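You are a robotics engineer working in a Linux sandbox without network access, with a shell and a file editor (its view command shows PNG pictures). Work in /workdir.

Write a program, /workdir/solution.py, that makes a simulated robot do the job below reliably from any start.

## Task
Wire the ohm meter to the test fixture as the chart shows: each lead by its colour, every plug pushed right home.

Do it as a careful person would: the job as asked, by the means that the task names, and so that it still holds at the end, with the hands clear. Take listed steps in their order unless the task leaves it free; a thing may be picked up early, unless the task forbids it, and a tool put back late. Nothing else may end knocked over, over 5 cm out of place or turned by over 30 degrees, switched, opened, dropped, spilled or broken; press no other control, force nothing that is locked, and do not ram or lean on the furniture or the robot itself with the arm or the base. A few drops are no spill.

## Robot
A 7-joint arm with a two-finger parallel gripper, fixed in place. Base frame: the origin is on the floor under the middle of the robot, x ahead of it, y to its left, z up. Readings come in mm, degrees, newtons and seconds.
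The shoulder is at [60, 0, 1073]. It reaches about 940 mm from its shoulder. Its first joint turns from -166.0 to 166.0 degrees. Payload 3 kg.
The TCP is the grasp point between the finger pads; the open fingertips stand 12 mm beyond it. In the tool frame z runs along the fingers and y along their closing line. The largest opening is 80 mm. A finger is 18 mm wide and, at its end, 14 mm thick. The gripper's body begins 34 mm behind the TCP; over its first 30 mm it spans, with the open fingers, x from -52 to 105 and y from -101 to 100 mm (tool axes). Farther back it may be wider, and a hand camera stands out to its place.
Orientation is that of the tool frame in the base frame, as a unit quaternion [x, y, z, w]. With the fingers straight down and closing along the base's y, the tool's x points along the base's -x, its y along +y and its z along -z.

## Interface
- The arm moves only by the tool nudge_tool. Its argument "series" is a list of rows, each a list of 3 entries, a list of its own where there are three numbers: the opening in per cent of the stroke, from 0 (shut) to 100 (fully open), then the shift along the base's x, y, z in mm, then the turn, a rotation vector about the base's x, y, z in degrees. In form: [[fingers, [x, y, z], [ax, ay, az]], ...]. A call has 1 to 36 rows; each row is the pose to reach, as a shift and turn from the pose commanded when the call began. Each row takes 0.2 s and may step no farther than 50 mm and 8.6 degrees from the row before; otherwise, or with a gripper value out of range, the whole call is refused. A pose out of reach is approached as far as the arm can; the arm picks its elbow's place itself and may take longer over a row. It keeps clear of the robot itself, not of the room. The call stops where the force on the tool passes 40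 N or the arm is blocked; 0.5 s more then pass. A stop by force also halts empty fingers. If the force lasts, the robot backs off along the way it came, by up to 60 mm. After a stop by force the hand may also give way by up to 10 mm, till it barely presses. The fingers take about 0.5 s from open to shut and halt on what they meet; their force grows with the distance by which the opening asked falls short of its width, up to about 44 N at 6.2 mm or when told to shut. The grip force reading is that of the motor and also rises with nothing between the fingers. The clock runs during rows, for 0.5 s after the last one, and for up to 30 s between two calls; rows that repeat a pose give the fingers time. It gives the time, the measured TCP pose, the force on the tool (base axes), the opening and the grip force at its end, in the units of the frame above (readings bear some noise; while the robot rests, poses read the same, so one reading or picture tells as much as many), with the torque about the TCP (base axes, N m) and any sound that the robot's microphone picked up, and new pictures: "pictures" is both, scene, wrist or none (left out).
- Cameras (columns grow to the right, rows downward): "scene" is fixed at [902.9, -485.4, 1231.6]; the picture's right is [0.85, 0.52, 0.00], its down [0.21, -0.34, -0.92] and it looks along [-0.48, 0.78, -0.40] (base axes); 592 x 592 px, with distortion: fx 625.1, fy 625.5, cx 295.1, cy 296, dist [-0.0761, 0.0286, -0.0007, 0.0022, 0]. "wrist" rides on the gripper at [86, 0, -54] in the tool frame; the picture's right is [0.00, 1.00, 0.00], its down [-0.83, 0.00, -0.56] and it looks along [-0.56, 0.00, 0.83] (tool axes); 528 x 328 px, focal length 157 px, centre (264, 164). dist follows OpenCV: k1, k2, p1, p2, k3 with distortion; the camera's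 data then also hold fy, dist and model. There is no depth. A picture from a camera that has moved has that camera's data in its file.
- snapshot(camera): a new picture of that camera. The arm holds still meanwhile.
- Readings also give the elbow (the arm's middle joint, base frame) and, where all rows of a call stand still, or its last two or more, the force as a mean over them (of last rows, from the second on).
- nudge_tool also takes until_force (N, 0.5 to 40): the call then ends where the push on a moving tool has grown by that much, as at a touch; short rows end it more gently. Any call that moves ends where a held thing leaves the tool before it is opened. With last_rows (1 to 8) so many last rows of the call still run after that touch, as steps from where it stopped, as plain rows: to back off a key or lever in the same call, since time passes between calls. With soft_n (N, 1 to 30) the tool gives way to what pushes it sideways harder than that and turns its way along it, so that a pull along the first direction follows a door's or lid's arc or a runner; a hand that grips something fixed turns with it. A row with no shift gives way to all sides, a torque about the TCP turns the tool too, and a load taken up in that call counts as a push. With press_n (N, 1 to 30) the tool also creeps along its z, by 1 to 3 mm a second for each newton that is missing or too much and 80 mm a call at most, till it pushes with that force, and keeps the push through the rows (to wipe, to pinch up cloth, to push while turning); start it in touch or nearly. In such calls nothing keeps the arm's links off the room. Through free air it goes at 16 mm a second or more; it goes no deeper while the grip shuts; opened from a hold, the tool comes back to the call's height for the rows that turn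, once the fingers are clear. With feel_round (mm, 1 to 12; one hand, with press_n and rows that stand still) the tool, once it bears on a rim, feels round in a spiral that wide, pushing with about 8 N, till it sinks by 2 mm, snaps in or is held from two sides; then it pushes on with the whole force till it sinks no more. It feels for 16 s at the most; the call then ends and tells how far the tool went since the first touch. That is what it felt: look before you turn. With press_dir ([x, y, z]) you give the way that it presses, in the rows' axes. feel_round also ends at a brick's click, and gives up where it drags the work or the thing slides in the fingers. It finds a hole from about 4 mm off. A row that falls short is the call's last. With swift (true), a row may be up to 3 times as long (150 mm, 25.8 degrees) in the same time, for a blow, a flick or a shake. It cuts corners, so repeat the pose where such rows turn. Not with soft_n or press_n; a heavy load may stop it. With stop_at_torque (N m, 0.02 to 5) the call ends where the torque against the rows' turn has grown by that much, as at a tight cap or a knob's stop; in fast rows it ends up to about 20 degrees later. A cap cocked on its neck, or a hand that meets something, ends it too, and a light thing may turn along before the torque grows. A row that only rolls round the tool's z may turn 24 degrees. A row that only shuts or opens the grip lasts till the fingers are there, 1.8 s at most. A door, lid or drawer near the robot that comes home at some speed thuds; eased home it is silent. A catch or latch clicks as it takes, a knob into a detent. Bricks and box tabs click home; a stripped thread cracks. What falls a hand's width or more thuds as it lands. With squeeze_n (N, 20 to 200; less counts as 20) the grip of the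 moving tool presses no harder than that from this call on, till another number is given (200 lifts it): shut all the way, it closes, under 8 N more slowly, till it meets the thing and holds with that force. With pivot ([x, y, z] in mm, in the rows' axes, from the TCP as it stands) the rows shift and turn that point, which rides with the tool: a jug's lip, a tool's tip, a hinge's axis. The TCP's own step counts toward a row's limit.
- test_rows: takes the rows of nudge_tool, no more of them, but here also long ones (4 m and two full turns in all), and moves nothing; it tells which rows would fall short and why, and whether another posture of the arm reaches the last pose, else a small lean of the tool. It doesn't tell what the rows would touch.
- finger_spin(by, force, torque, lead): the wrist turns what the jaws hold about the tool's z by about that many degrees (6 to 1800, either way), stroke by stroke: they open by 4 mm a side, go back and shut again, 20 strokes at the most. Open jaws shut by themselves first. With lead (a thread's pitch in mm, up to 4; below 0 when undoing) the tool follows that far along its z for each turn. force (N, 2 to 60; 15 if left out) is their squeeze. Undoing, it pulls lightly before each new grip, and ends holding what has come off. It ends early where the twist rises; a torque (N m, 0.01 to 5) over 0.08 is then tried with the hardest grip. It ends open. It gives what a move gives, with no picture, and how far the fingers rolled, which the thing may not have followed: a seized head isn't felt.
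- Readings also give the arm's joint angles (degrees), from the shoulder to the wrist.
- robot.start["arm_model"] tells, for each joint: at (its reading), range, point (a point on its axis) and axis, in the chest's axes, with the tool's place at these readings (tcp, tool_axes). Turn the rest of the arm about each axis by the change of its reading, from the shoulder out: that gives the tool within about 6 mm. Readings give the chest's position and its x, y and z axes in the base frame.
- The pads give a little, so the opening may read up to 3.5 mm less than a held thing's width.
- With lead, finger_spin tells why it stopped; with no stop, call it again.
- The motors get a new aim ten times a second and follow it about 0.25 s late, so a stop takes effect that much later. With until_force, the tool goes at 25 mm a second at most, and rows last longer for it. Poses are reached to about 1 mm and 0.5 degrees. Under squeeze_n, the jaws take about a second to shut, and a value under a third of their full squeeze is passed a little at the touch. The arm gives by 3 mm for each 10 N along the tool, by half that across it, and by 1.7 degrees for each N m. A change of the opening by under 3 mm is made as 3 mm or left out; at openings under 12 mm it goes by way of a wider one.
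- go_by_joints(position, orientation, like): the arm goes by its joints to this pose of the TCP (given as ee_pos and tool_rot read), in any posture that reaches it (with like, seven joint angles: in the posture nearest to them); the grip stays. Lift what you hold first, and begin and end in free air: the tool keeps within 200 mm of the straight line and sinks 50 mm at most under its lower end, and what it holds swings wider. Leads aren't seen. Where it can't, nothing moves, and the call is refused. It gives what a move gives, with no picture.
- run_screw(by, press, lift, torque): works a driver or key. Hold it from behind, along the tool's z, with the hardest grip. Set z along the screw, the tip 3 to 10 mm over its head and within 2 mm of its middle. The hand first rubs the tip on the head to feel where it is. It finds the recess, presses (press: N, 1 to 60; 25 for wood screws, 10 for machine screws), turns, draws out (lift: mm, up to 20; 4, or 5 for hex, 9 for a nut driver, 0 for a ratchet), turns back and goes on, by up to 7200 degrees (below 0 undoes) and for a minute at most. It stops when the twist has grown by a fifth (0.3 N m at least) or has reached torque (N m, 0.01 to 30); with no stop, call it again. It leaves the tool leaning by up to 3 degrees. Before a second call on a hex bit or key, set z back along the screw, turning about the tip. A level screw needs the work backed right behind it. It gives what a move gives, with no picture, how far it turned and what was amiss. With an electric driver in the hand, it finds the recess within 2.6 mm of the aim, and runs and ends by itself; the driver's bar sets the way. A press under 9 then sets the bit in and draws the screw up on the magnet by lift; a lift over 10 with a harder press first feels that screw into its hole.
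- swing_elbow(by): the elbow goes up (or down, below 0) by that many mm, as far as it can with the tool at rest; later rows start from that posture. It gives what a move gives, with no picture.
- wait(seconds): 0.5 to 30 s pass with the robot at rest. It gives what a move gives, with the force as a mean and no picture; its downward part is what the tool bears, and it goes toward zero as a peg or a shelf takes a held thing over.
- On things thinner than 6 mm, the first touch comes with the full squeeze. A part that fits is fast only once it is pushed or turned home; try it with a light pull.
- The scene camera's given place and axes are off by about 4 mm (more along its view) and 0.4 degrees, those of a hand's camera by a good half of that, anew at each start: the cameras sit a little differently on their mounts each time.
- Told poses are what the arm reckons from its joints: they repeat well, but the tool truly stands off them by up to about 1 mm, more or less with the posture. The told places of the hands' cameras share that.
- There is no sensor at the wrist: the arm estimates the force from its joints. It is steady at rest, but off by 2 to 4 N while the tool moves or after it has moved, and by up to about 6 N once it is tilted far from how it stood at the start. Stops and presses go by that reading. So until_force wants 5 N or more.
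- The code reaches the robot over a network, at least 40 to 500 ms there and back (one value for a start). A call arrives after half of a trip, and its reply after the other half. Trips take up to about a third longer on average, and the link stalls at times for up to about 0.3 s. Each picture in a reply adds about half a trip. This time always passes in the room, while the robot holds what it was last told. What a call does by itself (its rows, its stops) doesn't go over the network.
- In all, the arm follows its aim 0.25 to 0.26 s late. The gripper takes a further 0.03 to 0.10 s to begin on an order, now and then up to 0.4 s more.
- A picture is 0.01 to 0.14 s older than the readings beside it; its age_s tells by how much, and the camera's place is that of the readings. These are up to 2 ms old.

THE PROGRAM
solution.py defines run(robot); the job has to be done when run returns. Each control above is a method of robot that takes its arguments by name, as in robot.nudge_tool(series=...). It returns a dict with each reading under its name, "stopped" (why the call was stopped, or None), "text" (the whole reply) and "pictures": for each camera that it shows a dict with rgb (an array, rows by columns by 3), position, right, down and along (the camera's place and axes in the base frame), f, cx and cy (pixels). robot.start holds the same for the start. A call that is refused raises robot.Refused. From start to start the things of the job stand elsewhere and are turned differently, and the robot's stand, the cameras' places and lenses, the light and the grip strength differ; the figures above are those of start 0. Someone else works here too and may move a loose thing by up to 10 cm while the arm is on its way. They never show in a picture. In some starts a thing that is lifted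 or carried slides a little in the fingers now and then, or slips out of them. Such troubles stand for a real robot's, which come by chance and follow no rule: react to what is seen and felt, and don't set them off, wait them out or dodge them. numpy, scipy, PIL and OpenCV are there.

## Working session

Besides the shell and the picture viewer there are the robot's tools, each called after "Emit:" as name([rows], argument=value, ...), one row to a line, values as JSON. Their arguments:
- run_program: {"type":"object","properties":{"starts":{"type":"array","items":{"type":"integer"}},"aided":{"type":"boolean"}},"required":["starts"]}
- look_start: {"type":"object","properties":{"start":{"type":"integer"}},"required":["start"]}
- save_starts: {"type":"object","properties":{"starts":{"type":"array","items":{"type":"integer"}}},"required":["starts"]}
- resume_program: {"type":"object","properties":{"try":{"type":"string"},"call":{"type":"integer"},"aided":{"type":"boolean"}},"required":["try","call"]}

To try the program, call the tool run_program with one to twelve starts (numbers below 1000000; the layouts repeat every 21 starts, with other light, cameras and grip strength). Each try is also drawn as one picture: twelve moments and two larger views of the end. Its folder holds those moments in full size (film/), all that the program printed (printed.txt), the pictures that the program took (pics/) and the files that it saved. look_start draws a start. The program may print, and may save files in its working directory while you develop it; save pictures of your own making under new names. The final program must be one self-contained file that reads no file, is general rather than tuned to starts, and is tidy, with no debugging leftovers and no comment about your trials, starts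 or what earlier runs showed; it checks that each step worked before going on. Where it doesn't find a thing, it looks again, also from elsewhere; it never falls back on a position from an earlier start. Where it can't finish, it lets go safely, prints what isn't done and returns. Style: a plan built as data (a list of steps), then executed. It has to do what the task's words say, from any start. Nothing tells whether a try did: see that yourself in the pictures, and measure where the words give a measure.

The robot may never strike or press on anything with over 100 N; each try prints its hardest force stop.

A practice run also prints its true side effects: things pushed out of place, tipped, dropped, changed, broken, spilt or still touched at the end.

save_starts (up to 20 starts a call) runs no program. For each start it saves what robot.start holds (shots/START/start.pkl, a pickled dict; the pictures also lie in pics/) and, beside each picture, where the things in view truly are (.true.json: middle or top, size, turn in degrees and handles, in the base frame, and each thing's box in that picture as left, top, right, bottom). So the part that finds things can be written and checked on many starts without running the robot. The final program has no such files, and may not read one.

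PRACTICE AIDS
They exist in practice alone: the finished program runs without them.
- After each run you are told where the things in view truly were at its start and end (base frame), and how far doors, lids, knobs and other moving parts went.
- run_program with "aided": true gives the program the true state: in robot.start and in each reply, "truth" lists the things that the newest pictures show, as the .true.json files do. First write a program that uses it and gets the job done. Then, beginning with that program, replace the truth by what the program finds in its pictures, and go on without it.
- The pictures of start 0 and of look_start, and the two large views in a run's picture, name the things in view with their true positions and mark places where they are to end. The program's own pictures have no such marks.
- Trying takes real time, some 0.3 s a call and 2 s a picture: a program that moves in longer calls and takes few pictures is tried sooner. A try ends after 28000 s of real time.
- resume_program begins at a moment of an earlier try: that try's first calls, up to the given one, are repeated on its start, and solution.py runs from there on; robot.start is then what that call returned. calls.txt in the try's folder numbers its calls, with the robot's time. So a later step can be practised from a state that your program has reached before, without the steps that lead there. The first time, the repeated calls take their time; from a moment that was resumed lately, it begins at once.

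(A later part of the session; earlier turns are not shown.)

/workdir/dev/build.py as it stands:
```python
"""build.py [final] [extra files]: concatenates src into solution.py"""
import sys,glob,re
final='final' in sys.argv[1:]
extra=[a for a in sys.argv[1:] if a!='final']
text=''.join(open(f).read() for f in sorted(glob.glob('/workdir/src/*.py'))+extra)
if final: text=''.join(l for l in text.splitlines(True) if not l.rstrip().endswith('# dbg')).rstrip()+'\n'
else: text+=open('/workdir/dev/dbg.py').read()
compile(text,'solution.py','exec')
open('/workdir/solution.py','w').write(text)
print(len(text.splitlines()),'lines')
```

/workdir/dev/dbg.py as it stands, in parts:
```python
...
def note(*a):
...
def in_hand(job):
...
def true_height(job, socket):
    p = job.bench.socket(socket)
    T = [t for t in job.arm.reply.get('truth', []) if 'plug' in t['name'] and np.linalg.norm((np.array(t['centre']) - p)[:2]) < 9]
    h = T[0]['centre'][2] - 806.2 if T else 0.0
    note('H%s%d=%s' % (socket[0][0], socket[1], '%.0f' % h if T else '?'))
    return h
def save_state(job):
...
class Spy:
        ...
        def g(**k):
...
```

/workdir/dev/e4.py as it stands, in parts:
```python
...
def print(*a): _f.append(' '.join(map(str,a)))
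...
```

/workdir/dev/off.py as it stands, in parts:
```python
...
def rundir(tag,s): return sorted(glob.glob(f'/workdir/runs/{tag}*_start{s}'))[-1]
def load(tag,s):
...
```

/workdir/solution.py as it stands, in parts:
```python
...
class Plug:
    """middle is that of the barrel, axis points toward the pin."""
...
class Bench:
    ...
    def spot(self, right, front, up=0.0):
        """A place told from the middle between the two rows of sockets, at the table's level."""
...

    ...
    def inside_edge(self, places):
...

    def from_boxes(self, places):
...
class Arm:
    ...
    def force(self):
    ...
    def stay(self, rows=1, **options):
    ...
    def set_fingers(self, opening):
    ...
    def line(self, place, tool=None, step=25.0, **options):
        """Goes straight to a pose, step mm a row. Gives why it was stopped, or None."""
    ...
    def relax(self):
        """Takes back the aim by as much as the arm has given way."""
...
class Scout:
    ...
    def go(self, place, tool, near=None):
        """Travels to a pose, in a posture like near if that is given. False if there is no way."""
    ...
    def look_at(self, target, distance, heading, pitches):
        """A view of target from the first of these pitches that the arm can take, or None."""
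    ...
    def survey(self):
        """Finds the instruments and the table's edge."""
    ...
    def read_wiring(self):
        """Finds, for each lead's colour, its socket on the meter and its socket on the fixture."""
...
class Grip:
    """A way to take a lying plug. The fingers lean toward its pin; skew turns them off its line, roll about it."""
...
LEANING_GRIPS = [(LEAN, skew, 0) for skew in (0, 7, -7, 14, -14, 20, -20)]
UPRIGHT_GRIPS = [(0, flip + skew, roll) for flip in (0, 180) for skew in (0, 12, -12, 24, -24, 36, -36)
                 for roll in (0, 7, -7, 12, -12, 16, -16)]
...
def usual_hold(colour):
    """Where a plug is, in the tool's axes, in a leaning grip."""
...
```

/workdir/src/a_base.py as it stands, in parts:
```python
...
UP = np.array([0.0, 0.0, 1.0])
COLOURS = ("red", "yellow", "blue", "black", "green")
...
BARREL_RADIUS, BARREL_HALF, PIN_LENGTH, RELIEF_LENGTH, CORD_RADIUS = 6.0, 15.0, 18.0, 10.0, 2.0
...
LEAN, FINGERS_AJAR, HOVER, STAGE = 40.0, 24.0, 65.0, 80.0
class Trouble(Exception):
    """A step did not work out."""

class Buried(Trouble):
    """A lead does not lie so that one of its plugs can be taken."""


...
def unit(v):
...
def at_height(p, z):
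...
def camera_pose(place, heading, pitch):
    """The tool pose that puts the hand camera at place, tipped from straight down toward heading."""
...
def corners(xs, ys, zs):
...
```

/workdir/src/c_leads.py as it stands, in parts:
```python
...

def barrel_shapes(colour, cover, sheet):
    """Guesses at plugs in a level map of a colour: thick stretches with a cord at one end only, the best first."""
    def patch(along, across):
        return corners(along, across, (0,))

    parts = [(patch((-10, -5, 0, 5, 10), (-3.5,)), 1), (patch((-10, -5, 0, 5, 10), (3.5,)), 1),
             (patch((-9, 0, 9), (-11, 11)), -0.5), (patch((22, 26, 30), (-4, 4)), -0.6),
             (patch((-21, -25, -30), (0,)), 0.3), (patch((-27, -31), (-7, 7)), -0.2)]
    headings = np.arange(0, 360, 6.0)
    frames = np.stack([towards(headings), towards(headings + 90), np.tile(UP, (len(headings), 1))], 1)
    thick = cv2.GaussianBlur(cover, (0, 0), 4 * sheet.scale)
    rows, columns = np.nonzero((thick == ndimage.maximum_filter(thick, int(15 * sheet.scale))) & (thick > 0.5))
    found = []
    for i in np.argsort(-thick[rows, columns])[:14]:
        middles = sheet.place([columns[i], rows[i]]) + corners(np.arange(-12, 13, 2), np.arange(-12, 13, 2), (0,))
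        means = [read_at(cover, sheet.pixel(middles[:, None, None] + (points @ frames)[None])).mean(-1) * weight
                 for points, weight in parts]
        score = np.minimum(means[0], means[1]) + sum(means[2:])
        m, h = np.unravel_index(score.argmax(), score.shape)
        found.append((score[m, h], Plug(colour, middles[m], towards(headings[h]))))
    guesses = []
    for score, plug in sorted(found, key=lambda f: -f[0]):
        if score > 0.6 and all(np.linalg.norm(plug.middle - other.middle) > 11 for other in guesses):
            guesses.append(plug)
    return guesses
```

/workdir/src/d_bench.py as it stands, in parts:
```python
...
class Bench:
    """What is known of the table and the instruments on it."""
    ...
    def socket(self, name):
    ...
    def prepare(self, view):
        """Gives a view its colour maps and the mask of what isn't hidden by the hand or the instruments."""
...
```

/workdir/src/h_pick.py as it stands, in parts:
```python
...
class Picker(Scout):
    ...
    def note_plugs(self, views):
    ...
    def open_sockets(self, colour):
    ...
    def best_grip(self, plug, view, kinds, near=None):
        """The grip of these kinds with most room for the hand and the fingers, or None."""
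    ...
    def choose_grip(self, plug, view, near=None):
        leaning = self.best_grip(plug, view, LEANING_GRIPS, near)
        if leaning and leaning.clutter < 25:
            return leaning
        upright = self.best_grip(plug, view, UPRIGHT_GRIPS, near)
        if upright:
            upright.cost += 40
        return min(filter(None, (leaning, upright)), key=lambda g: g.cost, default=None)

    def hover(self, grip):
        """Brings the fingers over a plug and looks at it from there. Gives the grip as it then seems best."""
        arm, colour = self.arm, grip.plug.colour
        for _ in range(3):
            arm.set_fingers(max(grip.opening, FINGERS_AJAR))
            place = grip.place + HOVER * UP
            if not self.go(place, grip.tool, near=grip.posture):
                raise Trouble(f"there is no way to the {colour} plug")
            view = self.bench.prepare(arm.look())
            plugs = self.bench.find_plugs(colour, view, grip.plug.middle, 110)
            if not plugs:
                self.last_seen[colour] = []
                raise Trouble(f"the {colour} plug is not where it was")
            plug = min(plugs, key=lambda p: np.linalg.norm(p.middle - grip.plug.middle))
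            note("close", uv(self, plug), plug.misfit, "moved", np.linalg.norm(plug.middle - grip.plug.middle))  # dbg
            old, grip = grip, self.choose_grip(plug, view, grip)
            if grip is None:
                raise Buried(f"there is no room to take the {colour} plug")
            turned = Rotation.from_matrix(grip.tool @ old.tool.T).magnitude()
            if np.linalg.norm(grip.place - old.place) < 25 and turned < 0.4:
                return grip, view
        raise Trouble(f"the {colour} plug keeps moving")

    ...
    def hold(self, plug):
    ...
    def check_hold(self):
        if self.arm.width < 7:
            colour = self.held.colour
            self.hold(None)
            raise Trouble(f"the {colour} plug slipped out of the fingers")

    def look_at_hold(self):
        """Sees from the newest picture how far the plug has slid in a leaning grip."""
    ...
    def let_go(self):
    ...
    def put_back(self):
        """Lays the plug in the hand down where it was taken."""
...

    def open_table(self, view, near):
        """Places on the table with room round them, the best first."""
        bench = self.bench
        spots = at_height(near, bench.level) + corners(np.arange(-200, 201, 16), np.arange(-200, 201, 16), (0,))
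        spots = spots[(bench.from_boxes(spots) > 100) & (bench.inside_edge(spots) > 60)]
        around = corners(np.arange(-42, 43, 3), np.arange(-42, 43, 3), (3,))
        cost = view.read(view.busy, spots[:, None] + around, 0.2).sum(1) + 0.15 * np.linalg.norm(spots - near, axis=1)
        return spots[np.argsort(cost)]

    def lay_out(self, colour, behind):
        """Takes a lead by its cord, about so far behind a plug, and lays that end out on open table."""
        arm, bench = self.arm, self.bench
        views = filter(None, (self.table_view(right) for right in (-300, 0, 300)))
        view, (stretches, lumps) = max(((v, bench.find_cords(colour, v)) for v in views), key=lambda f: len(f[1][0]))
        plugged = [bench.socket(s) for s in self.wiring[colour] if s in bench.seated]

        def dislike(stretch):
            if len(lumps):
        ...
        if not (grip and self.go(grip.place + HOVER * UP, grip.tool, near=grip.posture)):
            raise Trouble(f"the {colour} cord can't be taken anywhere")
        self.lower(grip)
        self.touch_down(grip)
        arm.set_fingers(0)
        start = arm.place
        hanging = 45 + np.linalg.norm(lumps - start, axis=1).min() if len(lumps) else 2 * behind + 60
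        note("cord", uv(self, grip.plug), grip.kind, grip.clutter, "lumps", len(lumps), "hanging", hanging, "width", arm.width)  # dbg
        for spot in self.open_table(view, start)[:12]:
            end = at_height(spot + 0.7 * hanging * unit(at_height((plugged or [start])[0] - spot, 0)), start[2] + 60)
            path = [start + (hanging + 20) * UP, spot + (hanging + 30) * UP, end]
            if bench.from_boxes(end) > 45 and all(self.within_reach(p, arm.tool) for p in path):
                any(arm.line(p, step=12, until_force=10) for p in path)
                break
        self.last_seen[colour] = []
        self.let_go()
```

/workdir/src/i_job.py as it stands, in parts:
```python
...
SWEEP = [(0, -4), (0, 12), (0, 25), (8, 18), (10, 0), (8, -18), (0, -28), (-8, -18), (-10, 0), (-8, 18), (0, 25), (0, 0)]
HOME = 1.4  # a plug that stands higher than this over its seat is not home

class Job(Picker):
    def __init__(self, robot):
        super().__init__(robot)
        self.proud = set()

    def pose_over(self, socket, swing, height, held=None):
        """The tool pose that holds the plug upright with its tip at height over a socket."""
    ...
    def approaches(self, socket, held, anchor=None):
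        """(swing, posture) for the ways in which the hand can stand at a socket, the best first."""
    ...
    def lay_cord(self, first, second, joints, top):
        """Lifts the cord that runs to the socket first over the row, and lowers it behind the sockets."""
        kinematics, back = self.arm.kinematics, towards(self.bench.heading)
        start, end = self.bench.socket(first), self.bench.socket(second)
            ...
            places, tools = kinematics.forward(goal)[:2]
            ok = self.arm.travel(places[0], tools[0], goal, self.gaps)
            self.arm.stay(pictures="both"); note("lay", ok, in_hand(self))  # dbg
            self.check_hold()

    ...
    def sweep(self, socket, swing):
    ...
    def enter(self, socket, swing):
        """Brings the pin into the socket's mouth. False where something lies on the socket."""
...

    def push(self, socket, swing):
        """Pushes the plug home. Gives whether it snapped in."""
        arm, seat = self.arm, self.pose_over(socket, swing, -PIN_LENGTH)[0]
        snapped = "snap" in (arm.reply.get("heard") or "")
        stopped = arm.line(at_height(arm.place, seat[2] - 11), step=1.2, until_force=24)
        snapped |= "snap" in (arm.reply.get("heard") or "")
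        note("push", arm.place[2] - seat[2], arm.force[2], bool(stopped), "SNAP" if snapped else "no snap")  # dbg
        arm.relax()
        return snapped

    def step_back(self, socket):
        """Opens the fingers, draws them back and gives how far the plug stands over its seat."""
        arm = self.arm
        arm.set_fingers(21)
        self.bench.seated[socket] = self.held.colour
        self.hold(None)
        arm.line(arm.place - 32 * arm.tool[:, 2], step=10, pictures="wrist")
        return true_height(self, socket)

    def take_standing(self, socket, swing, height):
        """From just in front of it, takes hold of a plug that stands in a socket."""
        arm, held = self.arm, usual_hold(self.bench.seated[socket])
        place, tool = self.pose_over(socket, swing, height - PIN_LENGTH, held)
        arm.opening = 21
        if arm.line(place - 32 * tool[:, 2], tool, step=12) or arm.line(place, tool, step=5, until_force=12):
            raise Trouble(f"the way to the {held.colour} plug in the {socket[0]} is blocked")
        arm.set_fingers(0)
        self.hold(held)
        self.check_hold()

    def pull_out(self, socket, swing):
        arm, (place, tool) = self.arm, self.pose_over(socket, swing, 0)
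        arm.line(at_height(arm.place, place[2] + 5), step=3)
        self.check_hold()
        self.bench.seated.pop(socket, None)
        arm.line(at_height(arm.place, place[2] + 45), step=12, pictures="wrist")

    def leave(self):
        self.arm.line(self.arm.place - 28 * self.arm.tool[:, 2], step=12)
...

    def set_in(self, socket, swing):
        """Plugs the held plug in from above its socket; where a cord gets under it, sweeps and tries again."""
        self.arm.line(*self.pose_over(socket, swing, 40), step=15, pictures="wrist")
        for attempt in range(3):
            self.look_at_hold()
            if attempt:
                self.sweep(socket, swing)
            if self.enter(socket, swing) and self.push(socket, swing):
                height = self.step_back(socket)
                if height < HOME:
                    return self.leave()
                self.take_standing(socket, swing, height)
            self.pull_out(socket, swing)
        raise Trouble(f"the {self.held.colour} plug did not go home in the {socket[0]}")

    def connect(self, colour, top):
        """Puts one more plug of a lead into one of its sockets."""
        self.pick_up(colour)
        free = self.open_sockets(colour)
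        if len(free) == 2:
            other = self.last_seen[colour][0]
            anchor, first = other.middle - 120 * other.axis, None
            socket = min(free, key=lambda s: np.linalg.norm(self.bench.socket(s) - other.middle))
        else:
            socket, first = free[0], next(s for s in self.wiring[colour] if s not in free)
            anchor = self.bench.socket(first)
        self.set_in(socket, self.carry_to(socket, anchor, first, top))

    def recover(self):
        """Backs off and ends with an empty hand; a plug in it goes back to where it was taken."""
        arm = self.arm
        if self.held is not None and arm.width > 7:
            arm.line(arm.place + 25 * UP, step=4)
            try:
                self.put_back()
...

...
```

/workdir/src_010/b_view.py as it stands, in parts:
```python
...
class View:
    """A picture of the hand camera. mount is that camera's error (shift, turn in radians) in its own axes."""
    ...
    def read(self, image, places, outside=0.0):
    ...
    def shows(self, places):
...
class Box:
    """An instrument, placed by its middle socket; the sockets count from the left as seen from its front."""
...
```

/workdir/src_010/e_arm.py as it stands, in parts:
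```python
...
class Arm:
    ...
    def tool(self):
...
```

View /workdir/view/a.png

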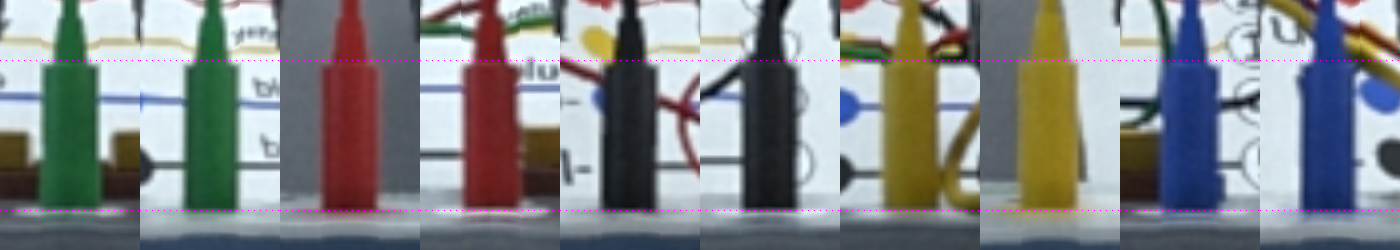

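```bash
cd /workdir && python3 - <<'EOF'
import re
p='src/c_leads.py'; s=open(p).read()
new='''def standing_height(view, socket, colour):
    """How far the barrel of a plug stands over its socket, seen from the side. None where no such plug shows."""
    side, heights = unit(np.cross(socket - view.place, UP)), np.arange(-6, 53, 0.2)
    middle = (heights > 19) & (heights < 27)

    def face(across, shift):
        bulge = np.sqrt(np.clip(BARREL_RADIUS ** 2 - across ** 2, 0, None))
        return (socket + heights[:, None, None] * UP + np.outer(across + shift, side)
                + np.outer(bulge, np.cross(side, UP)))

    def outline(shift):
        cover = view.read(view.tints[colour], face(np.array([-4.8, 4.8, -7.2, 7.2]), shift)[middle]).mean(0)
        return cover @ [1, 1, -1, -1]

    places = face(np.array([-5.0, 5.0, -4.4, 4.4, -3.5, 3.5, -2.0, 2.0]), max(np.arange(-3, 3.1, 0.25), key=outline))
    if np.percentile(view.read(view.tints[colour], places[middle, 4:]), 70) < 0.4:
        return None
    image = view.read(np.log(view.rgb + 0.1), places)
    unlike = np.minimum(np.linalg.norm(image - np.median(image[middle], 0), axis=-1), 1.5)
    slope = ndimage.gaussian_filter1d(unlike, 4, axis=0, order=1)
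    barrel = round(2 * BARREL_HALF / 0.2)
    foot, shoulder = -slope[:-barrel, 4:].mean(1), slope[barrel:, :4].mean(1)
    return float(heights[np.argmax(np.sqrt(np.maximum(foot, 0)) + np.sqrt(np.maximum(shoulder, 0)))])


def barrel_shapes('''
s=s.replace('def barrel_shapes(',new,1); open(p,'w').write(s)
EOF
cat > dev/t_stand.py <<'EOF'
exec(open('/workdir/dev/off.py').read())
log=load('012',4); st=pickle.load(open(rundir('012',4)+'/states.pkl','rb')); s=st[max(st)]
bench=Bench({n:Box(*x) for n,x in s['boxes'].items()}); mount=s['mount']; bench.grey,bench.edge,bench.inward=s['grey'],s['edge'],s['inward']
col={k:c for c,v in s['wiring'].items() for k in v}
for i in [21,30,51,60,65,74,98,107,112,121]:
    r=log[i]; v=bench.prepare(View(r,mount))
    sock=min(col,key=lambda q:np.linalg.norm((bench.socket(q)-(v.tcp+32*v.tool[:,2]))[:2])); p=bench.socket(sock)
    print(i,sock,col[sock],np.array([standing_height(v,p-h*UP,col[sock])-h for h in (0,2.5,8,16)]),[standing_height(v,p,c) is not None for c in COLOURS].count(True))
for i,n in ((122,'meter'),(123,'fixture')):
    v=bench.prepare(View(log[i],mount))
    print(n,[standing_height(v,bench.socket((n,k)),col[n,k]) for k in range(5)])
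EOF
python3 dev/t_stand.py
```

```text
21 ('fixture', 2) green [-0.2 -0.1 -0.2 -0.2] 1
30 ('meter', 4) green [-0.8 -0.9 -0.8 -0.6] 1
51 ('meter', 0) red [-1.  -0.9 -1.  -0.8] 1
60 ('fixture', 1) red [ 0.  -0.1  0.   0. ] 1
65 ('meter', 3) black [-0.8 -0.9 -0.8 -0.6] 1
74 ('fixture', 4) black [-0.2 -0.1 -0.2  0. ] 1
98 ('fixture', 0) yellow [-0.2 -0.3 -0.2  0.4] 1
107 ('meter', 1) yellow [-0.4 -0.3 -0.4 -0.2] 1
112 ('fixture', 3) blue [-0.8 -0.7 -0.6 -0.6] 1
121 ('meter', 2) blue [-1.  -1.1 -0.8 -0.8] 1
meter [-0.5999999999999952, -0.19999999999999485, -0.5999999999999952, -0.19999999999999485, -0.5999999999999952]
fixture [-0.19999999999999485, -0.5999999999999952, -0.5999999999999952, -0.19999999999999485, -0.19999999999999485]
```

```bash
cd /workdir && cp -r src src_012 && python3 - <<'EOF'
p='src/i_job.py'; s=open(p).read()
def rep(a,b,cnt=1):
    global s
    assert a in s, a[:60]
    s=s.replace(a,b,cnt)
rep("HOME = 1.4 ","HOME = 1.0 ")
rep("        self.proud = set()\n","        self.checked = {}\n")
rep('''            self.arm.stay(pictures="both"); note("lay", ok, in_hand(self))  # dbg
''','''            note("lay", ok)  # dbg
''')
i=s.index('    def push(self'); j=s.index('    def take_standing')
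s=s[:i]+'''    def push(self, socket, swing):
        """Pushes the plug down. Gives whether it snapped in or is about as deep as its seat."""
        arm, seat = self.arm, self.pose_over(socket, swing, -PIN_LENGTH)[0]
        snapped = "snap" in (arm.reply.get("heard") or "")
        arm.line(at_height(arm.place, seat[2] - 11), step=1.2, until_force=24)
        snapped |= "snap" in (arm.reply.get("heard") or "")
        note("push", arm.place[2] - seat[2], arm.force[2], "SNAP" if snapped else "no snap")  # dbg
        deep = arm.place[2] < seat[2] + 1
        arm.relax()
        return snapped or deep

    def height_of(self, socket, colour):
        """How far the newest picture shows a plug over its seat, or None."""
        view = self.bench.prepare(View(self.arm.reply, self.arm.mount))
        height = standing_height(view, self.bench.socket(socket), colour)
        note("H", socket[0][0] + str(socket[1]), height, true_height(self, socket))  # dbg
        return height

    def press_home(self, socket, swing):
        """Pushes the plug home, lets go and looks. False, with the plug in the hand, where it isn't home."""
        arm, colour = self.arm, self.held.colour
        if not self.push(socket, swing):
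            return False
        arm.set_fingers(21)
        self.bench.seated[socket] = colour
        self.hold(None)
        arm.line(arm.place - 32 * arm.tool[:, 2], step=10, pictures="wrist")
        height = self.height_of(socket, colour)
        if height is not None and height > HOME:
            self.take_standing(socket, swing, height)
            return False
        arm.line(arm.place - 28 * arm.tool[:, 2], step=12)
        arm.line(arm.place + 70 * UP, step=15)
        return True

'''+s[j:]
i=s.index('    def leave(self'); j=s.index('    def connect(self')
s=s[:i]+'''    def set_in(self, socket, swing):
        """Plugs the held plug in from above its socket; where a cord gets under it, sweeps and tries again."""
        self.arm.line(*self.pose_over(socket, swing, 40), step=15, pictures="wrist")
        for attempt in range(3):
            self.look_at_hold()
            if attempt:
                self.sweep(socket, swing)
            if self.enter(socket, swing) and self.press_home(socket, swing):
                return
            self.pull_out(socket, swing)
        raise Trouble(f"the {self.held.colour} plug did not go home in the {socket[0]}")

    def reach_for(self, socket, height):
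        """Goes to a plug that stands in a socket and takes hold of it. Gives the hand's swing."""
        held = usual_hold(self.bench.seated[socket])
        for swing, joints in self.approaches(socket, held):
            place, tool = self.pose_over(socket, swing, height - PIN_LENGTH, held)
            if self.go(place - 60 * tool[:, 2] + 70 * UP, tool, near=joints):
                self.arm.line(place - 60 * tool[:, 2], tool, step=15)
                self.take_standing(socket, swing, height)
                spare = Grip(Plug(held.colour, self.bench.spot(0, 150, BARREL_RADIUS), -self.bench.inward),
                             self.bench.level, LEAN)
                self.taken_at = spare.place, spare.tool, self.arm.joints
                return swing
        raise Trouble(f"there is no way to the {held.colour} plug in the {socket[0]}")

    def reseat(self, socket, height):
        """Brings home a plug that stands too high."""
        swing = self.reach_for(socket, height)
        if not self.press_home(socket, swing):
            self.pull_out(socket, swing)
            self.set_in(socket, swing)

'''+s[j:]
i=s.index('    def recover(self')
s=s[:i]+'''    def recover(self, trouble):
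        """Backs off and ends with an empty hand; a plug in it goes back to where it was taken."""
        note("TROUBLE", trouble)  # dbg
        arm = self.arm
        if self.held is not None and arm.width > 7:
            arm.line(arm.place + 25 * UP, step=4)
            try:
                self.put_back()
            except Trouble as other:
                print(other)
        self.let_go()

    def look_along(self, name):
        """Sees from the front which plugs stand in an instrument. Gives their heights over their seats."""
        box, heights = self.bench.boxes[name], {}
        wanted = {socket: colour for colour in COLOURS for socket in self.wiring[colour] if socket[0] == name}
        for right in (0, 60, -60):
            place, tool = camera_pose(box.middle + box.axes @ [right, -150, 20], box.heading + 90, 84)
            if not self.go(place + 80 * UP, tool):
                continue
            self.arm.line(place, tool, step=15, pictures="wrist")
            for socket, colour in wanted.items():
                if (height := self.height_of(socket, colour)) is not None:
                    heights[socket] = min(height, heights.get(socket, height))
            self.arm.line(place + 80 * UP, tool, step=15)
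            if all(heights.get(socket, np.inf) <= HOME for socket in wanted if socket in self.bench.seated):
                break
        for socket, colour in wanted.items():
            self.bench.seated.pop(socket, None)
            if socket in heights:
                self.bench.seated[socket] = colour
        return heights

    # ---- the steps of the plan

    def wire(self, colour, may_wait=False):
        """Plugs in both ends of a lead. One that lies buried may wait till the others are off the table."""
        failures, buried = 0, False
        while self.open_sockets(colour) and failures < 6:
            self.checked = {}
            try:
                note("==", colour, SPY.calls); save_state(self)  # dbg
                if buried:
                    self.lay_out(colour, (70, 110, 50)[failures % 3])
                self.connect(colour, (400, 330, 280)[failures % 3])
                failures, buried = 0, False
            except Trouble as trouble:
                failures += 1
                buried = isinstance(trouble, Buried) or failures == 3
                self.recover(trouble)
                if isinstance(trouble, Slipped):
                    for name in self.bench.boxes:
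                        self.look_along(name)
                if buried and may_wait and len(self.open_sockets(colour)) == 2:
                    return

    def wire_if_free(self, colour):
        self.wire(colour, may_wait=True)

    def check(self, name):
        if name not in self.checked:
            note("== check", name); save_state(self)  # dbg
            self.checked[name] = self.look_along(name)

    def mend(self, name):
        """Brings home the plugs that the check found standing too high in an instrument."""
        for socket, height in list(self.checked.get(name, {}).items()):
            if height > HOME:
                self.checked = {}
                try:
                    self.reseat(socket, height)
                except Trouble as trouble:
                    self.recover(trouble)

    def plan(self):
        """The leads that lie nearest to the instruments come first, before other cords can fall on them.

        The later rounds do nothing unless a lead had to wait or a check found fault.
        """
        def distance(colour):
            return min([self.bench.from_boxes(plug.middle) + 0.3 * max(0, np.linalg.norm(plug.middle - self.bench.middle) - 300)
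                        for plug in self.last_seen[colour]], default=300)

        leads, boxes = sorted(COLOURS, key=distance), list(self.bench.boxes)
        later_round = ([(self.wire, colour) for colour in leads]
                       + [(action, name) for name in boxes for action in (self.check, self.mend)])
        return [(self.wire_if_free, colour) for colour in leads] + 3 * later_round + [(self.check, name) for name in boxes]

    def withdraw(self):
        """Takes the empty hand up and away from the instruments."""
        if self.held is not None:
            self.recover("the work was broken off")
        if not (self.bench and self.look_at(self.bench.spot(0, 20, 50), 280, self.bench.heading, (35, 45, 25))):
            self.arm.line(self.arm.place + HOVER * UP, step=15)

    def not_done(self):
        if not self.wiring:
            return ["no lead is wired"]
        return [f"the {colour} plug is not home in the {socket[0]}" for colour in COLOURS for socket in self.wiring[colour]
                if self.checked.get(socket[0], {}).get(socket, np.inf) > HOME]


def run(robot):
    job = Job(robot)
    try:
        views = job.survey()
        job.read_wiring()
        job.note_plugs(views)
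        for action, subject in job.plan():
            action(subject)
    except (Trouble, robot.Refused) as trouble:
        print("Stopped:", trouble)
    try:
        job.withdraw()
    except (Trouble, robot.Refused) as trouble:
        print("The hand could not be taken away:", trouble)
    left = job.not_done()
    print("Not done: " + "; ".join(left) if left else "All ten plugs are home.")
'''
open(p,'w').write(s)

p='src/a_base.py'; s=open(p).read()
rep('''class Buried(Trouble):''','''class Slipped(Trouble):
    """A plug has left the fingers."""


class Buried(Trouble):''')
open(p,'w').write(s)

p='src/h_pick.py'; s=open(p).read()
rep('raise Trouble(f"the {colour} plug slipped out','raise Slipped(f"the {colour} plug slipped out')
rep('''        leaning = self.best_grip(plug, view, LEANING_GRIPS, near)
        if leaning and leaning.clutter < 25:
            return leaning
        upright = self.best_grip(plug, view, UPRIGHT_GRIPS, near)
        if upright:
            upright.cost += 40
        return min(filter(None, (leaning, upright)), key=lambda g: g.cost, default=None)
''','''        """A leaning grip where that has room, else an upright one, or None where other leads are in the way."""
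        leaning = self.best_grip(plug, view, LEANING_GRIPS, near)
        if leaning and leaning.clutter < 25:
            return leaning
        upright = self.best_grip(plug, view, UPRIGHT_GRIPS, near)
        if upright:
            upright.cost += 40
        grips = [grip for grip in (leaning, upright) if grip and grip.clutter < (45 if grip.lean else 170)]
        return min(grips, key=lambda g: g.cost, default=None)
''')
rep('''        for _ in range(3):
            arm.set_fingers(max(grip.opening, FINGERS_AJAR))''','''        for may_change in (True, True, False):
            arm.set_fingers(max(grip.opening, FINGERS_AJAR))''')
rep('''            old, grip = grip, self.choose_grip(plug, view, grip)
''','''            old = grip
            grip = self.choose_grip(plug, view, old) if may_change else self.best_grip(plug, view, [old.kind])
''')
i=s.index('    def open_table'); j=s.index('    def lay_out')
s=s[:i]+'''    def open_table(self, view, near, anchor):
        """(place, direction to anchor) for stretches of table with room for a lead's end, the best first."""
        bench = self.bench
        spots = at_height(near, bench.level) + corners(np.arange(-200, 201, 16), np.arange(-200, 201, 16), (0,))
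        ways = at_height(anchor, bench.level) - spots
        ways /= np.linalg.norm(ways, axis=1, keepdims=True) + 1e-6
        good = ((np.minimum(bench.from_boxes(spots), bench.from_boxes(spots + 60 * ways) + 30) > 100)
                & (np.minimum(bench.inside_edge(spots), bench.inside_edge(spots + 60 * ways)) > 60))
        spots, ways = spots[good], ways[good]
        frames = np.stack([ways, np.cross(UP, ways), np.tile(UP, (len(ways), 1))], 1)
        around = corners(np.arange(-30, 76, 3), np.arange(-39, 40, 3), (3,))
        cost = view.read(view.busy, spots[:, None] + around @ frames, 0.2).sum(1) + 0.15 * np.linalg.norm(spots - near, axis=1)
        return [(spots[i], ways[i]) for i in np.argsort(cost)]

'''+s[j:]
rep('''        for spot in self.open_table(view, start)[:12]:
            end = at_height(spot + 0.7 * hanging * unit(at_height((plugged or [start])[0] - spot, 0)), start[2] + 60)
''','''        for spot, way in self.open_table(view, start, (plugged or [start])[0])[:12]:
            end = at_height(spot + 0.7 * hanging * way, start[2] + 60)
''')
open(p,'w').write(s)

p='dev/dbg.py'; s=open(p).read()
rep('''    h = T[0]['centre'][2] - 806.2 if T else 0.0
    note('H%s%d=%s' % (socket[0][0], socket[1], '%.0f' % h if T else '?'))
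    return h''','''    return 'T%.0f' % (T[0]['centre'][2] - 806.2) if T else 'T?\'''')
open(p,'w').write(s)
EOF
python3 dev/build.py && python3 -m pyflakes solution.py 2>/dev/null | head; python3 -c "import solution"
```

```text
1669 lines
```

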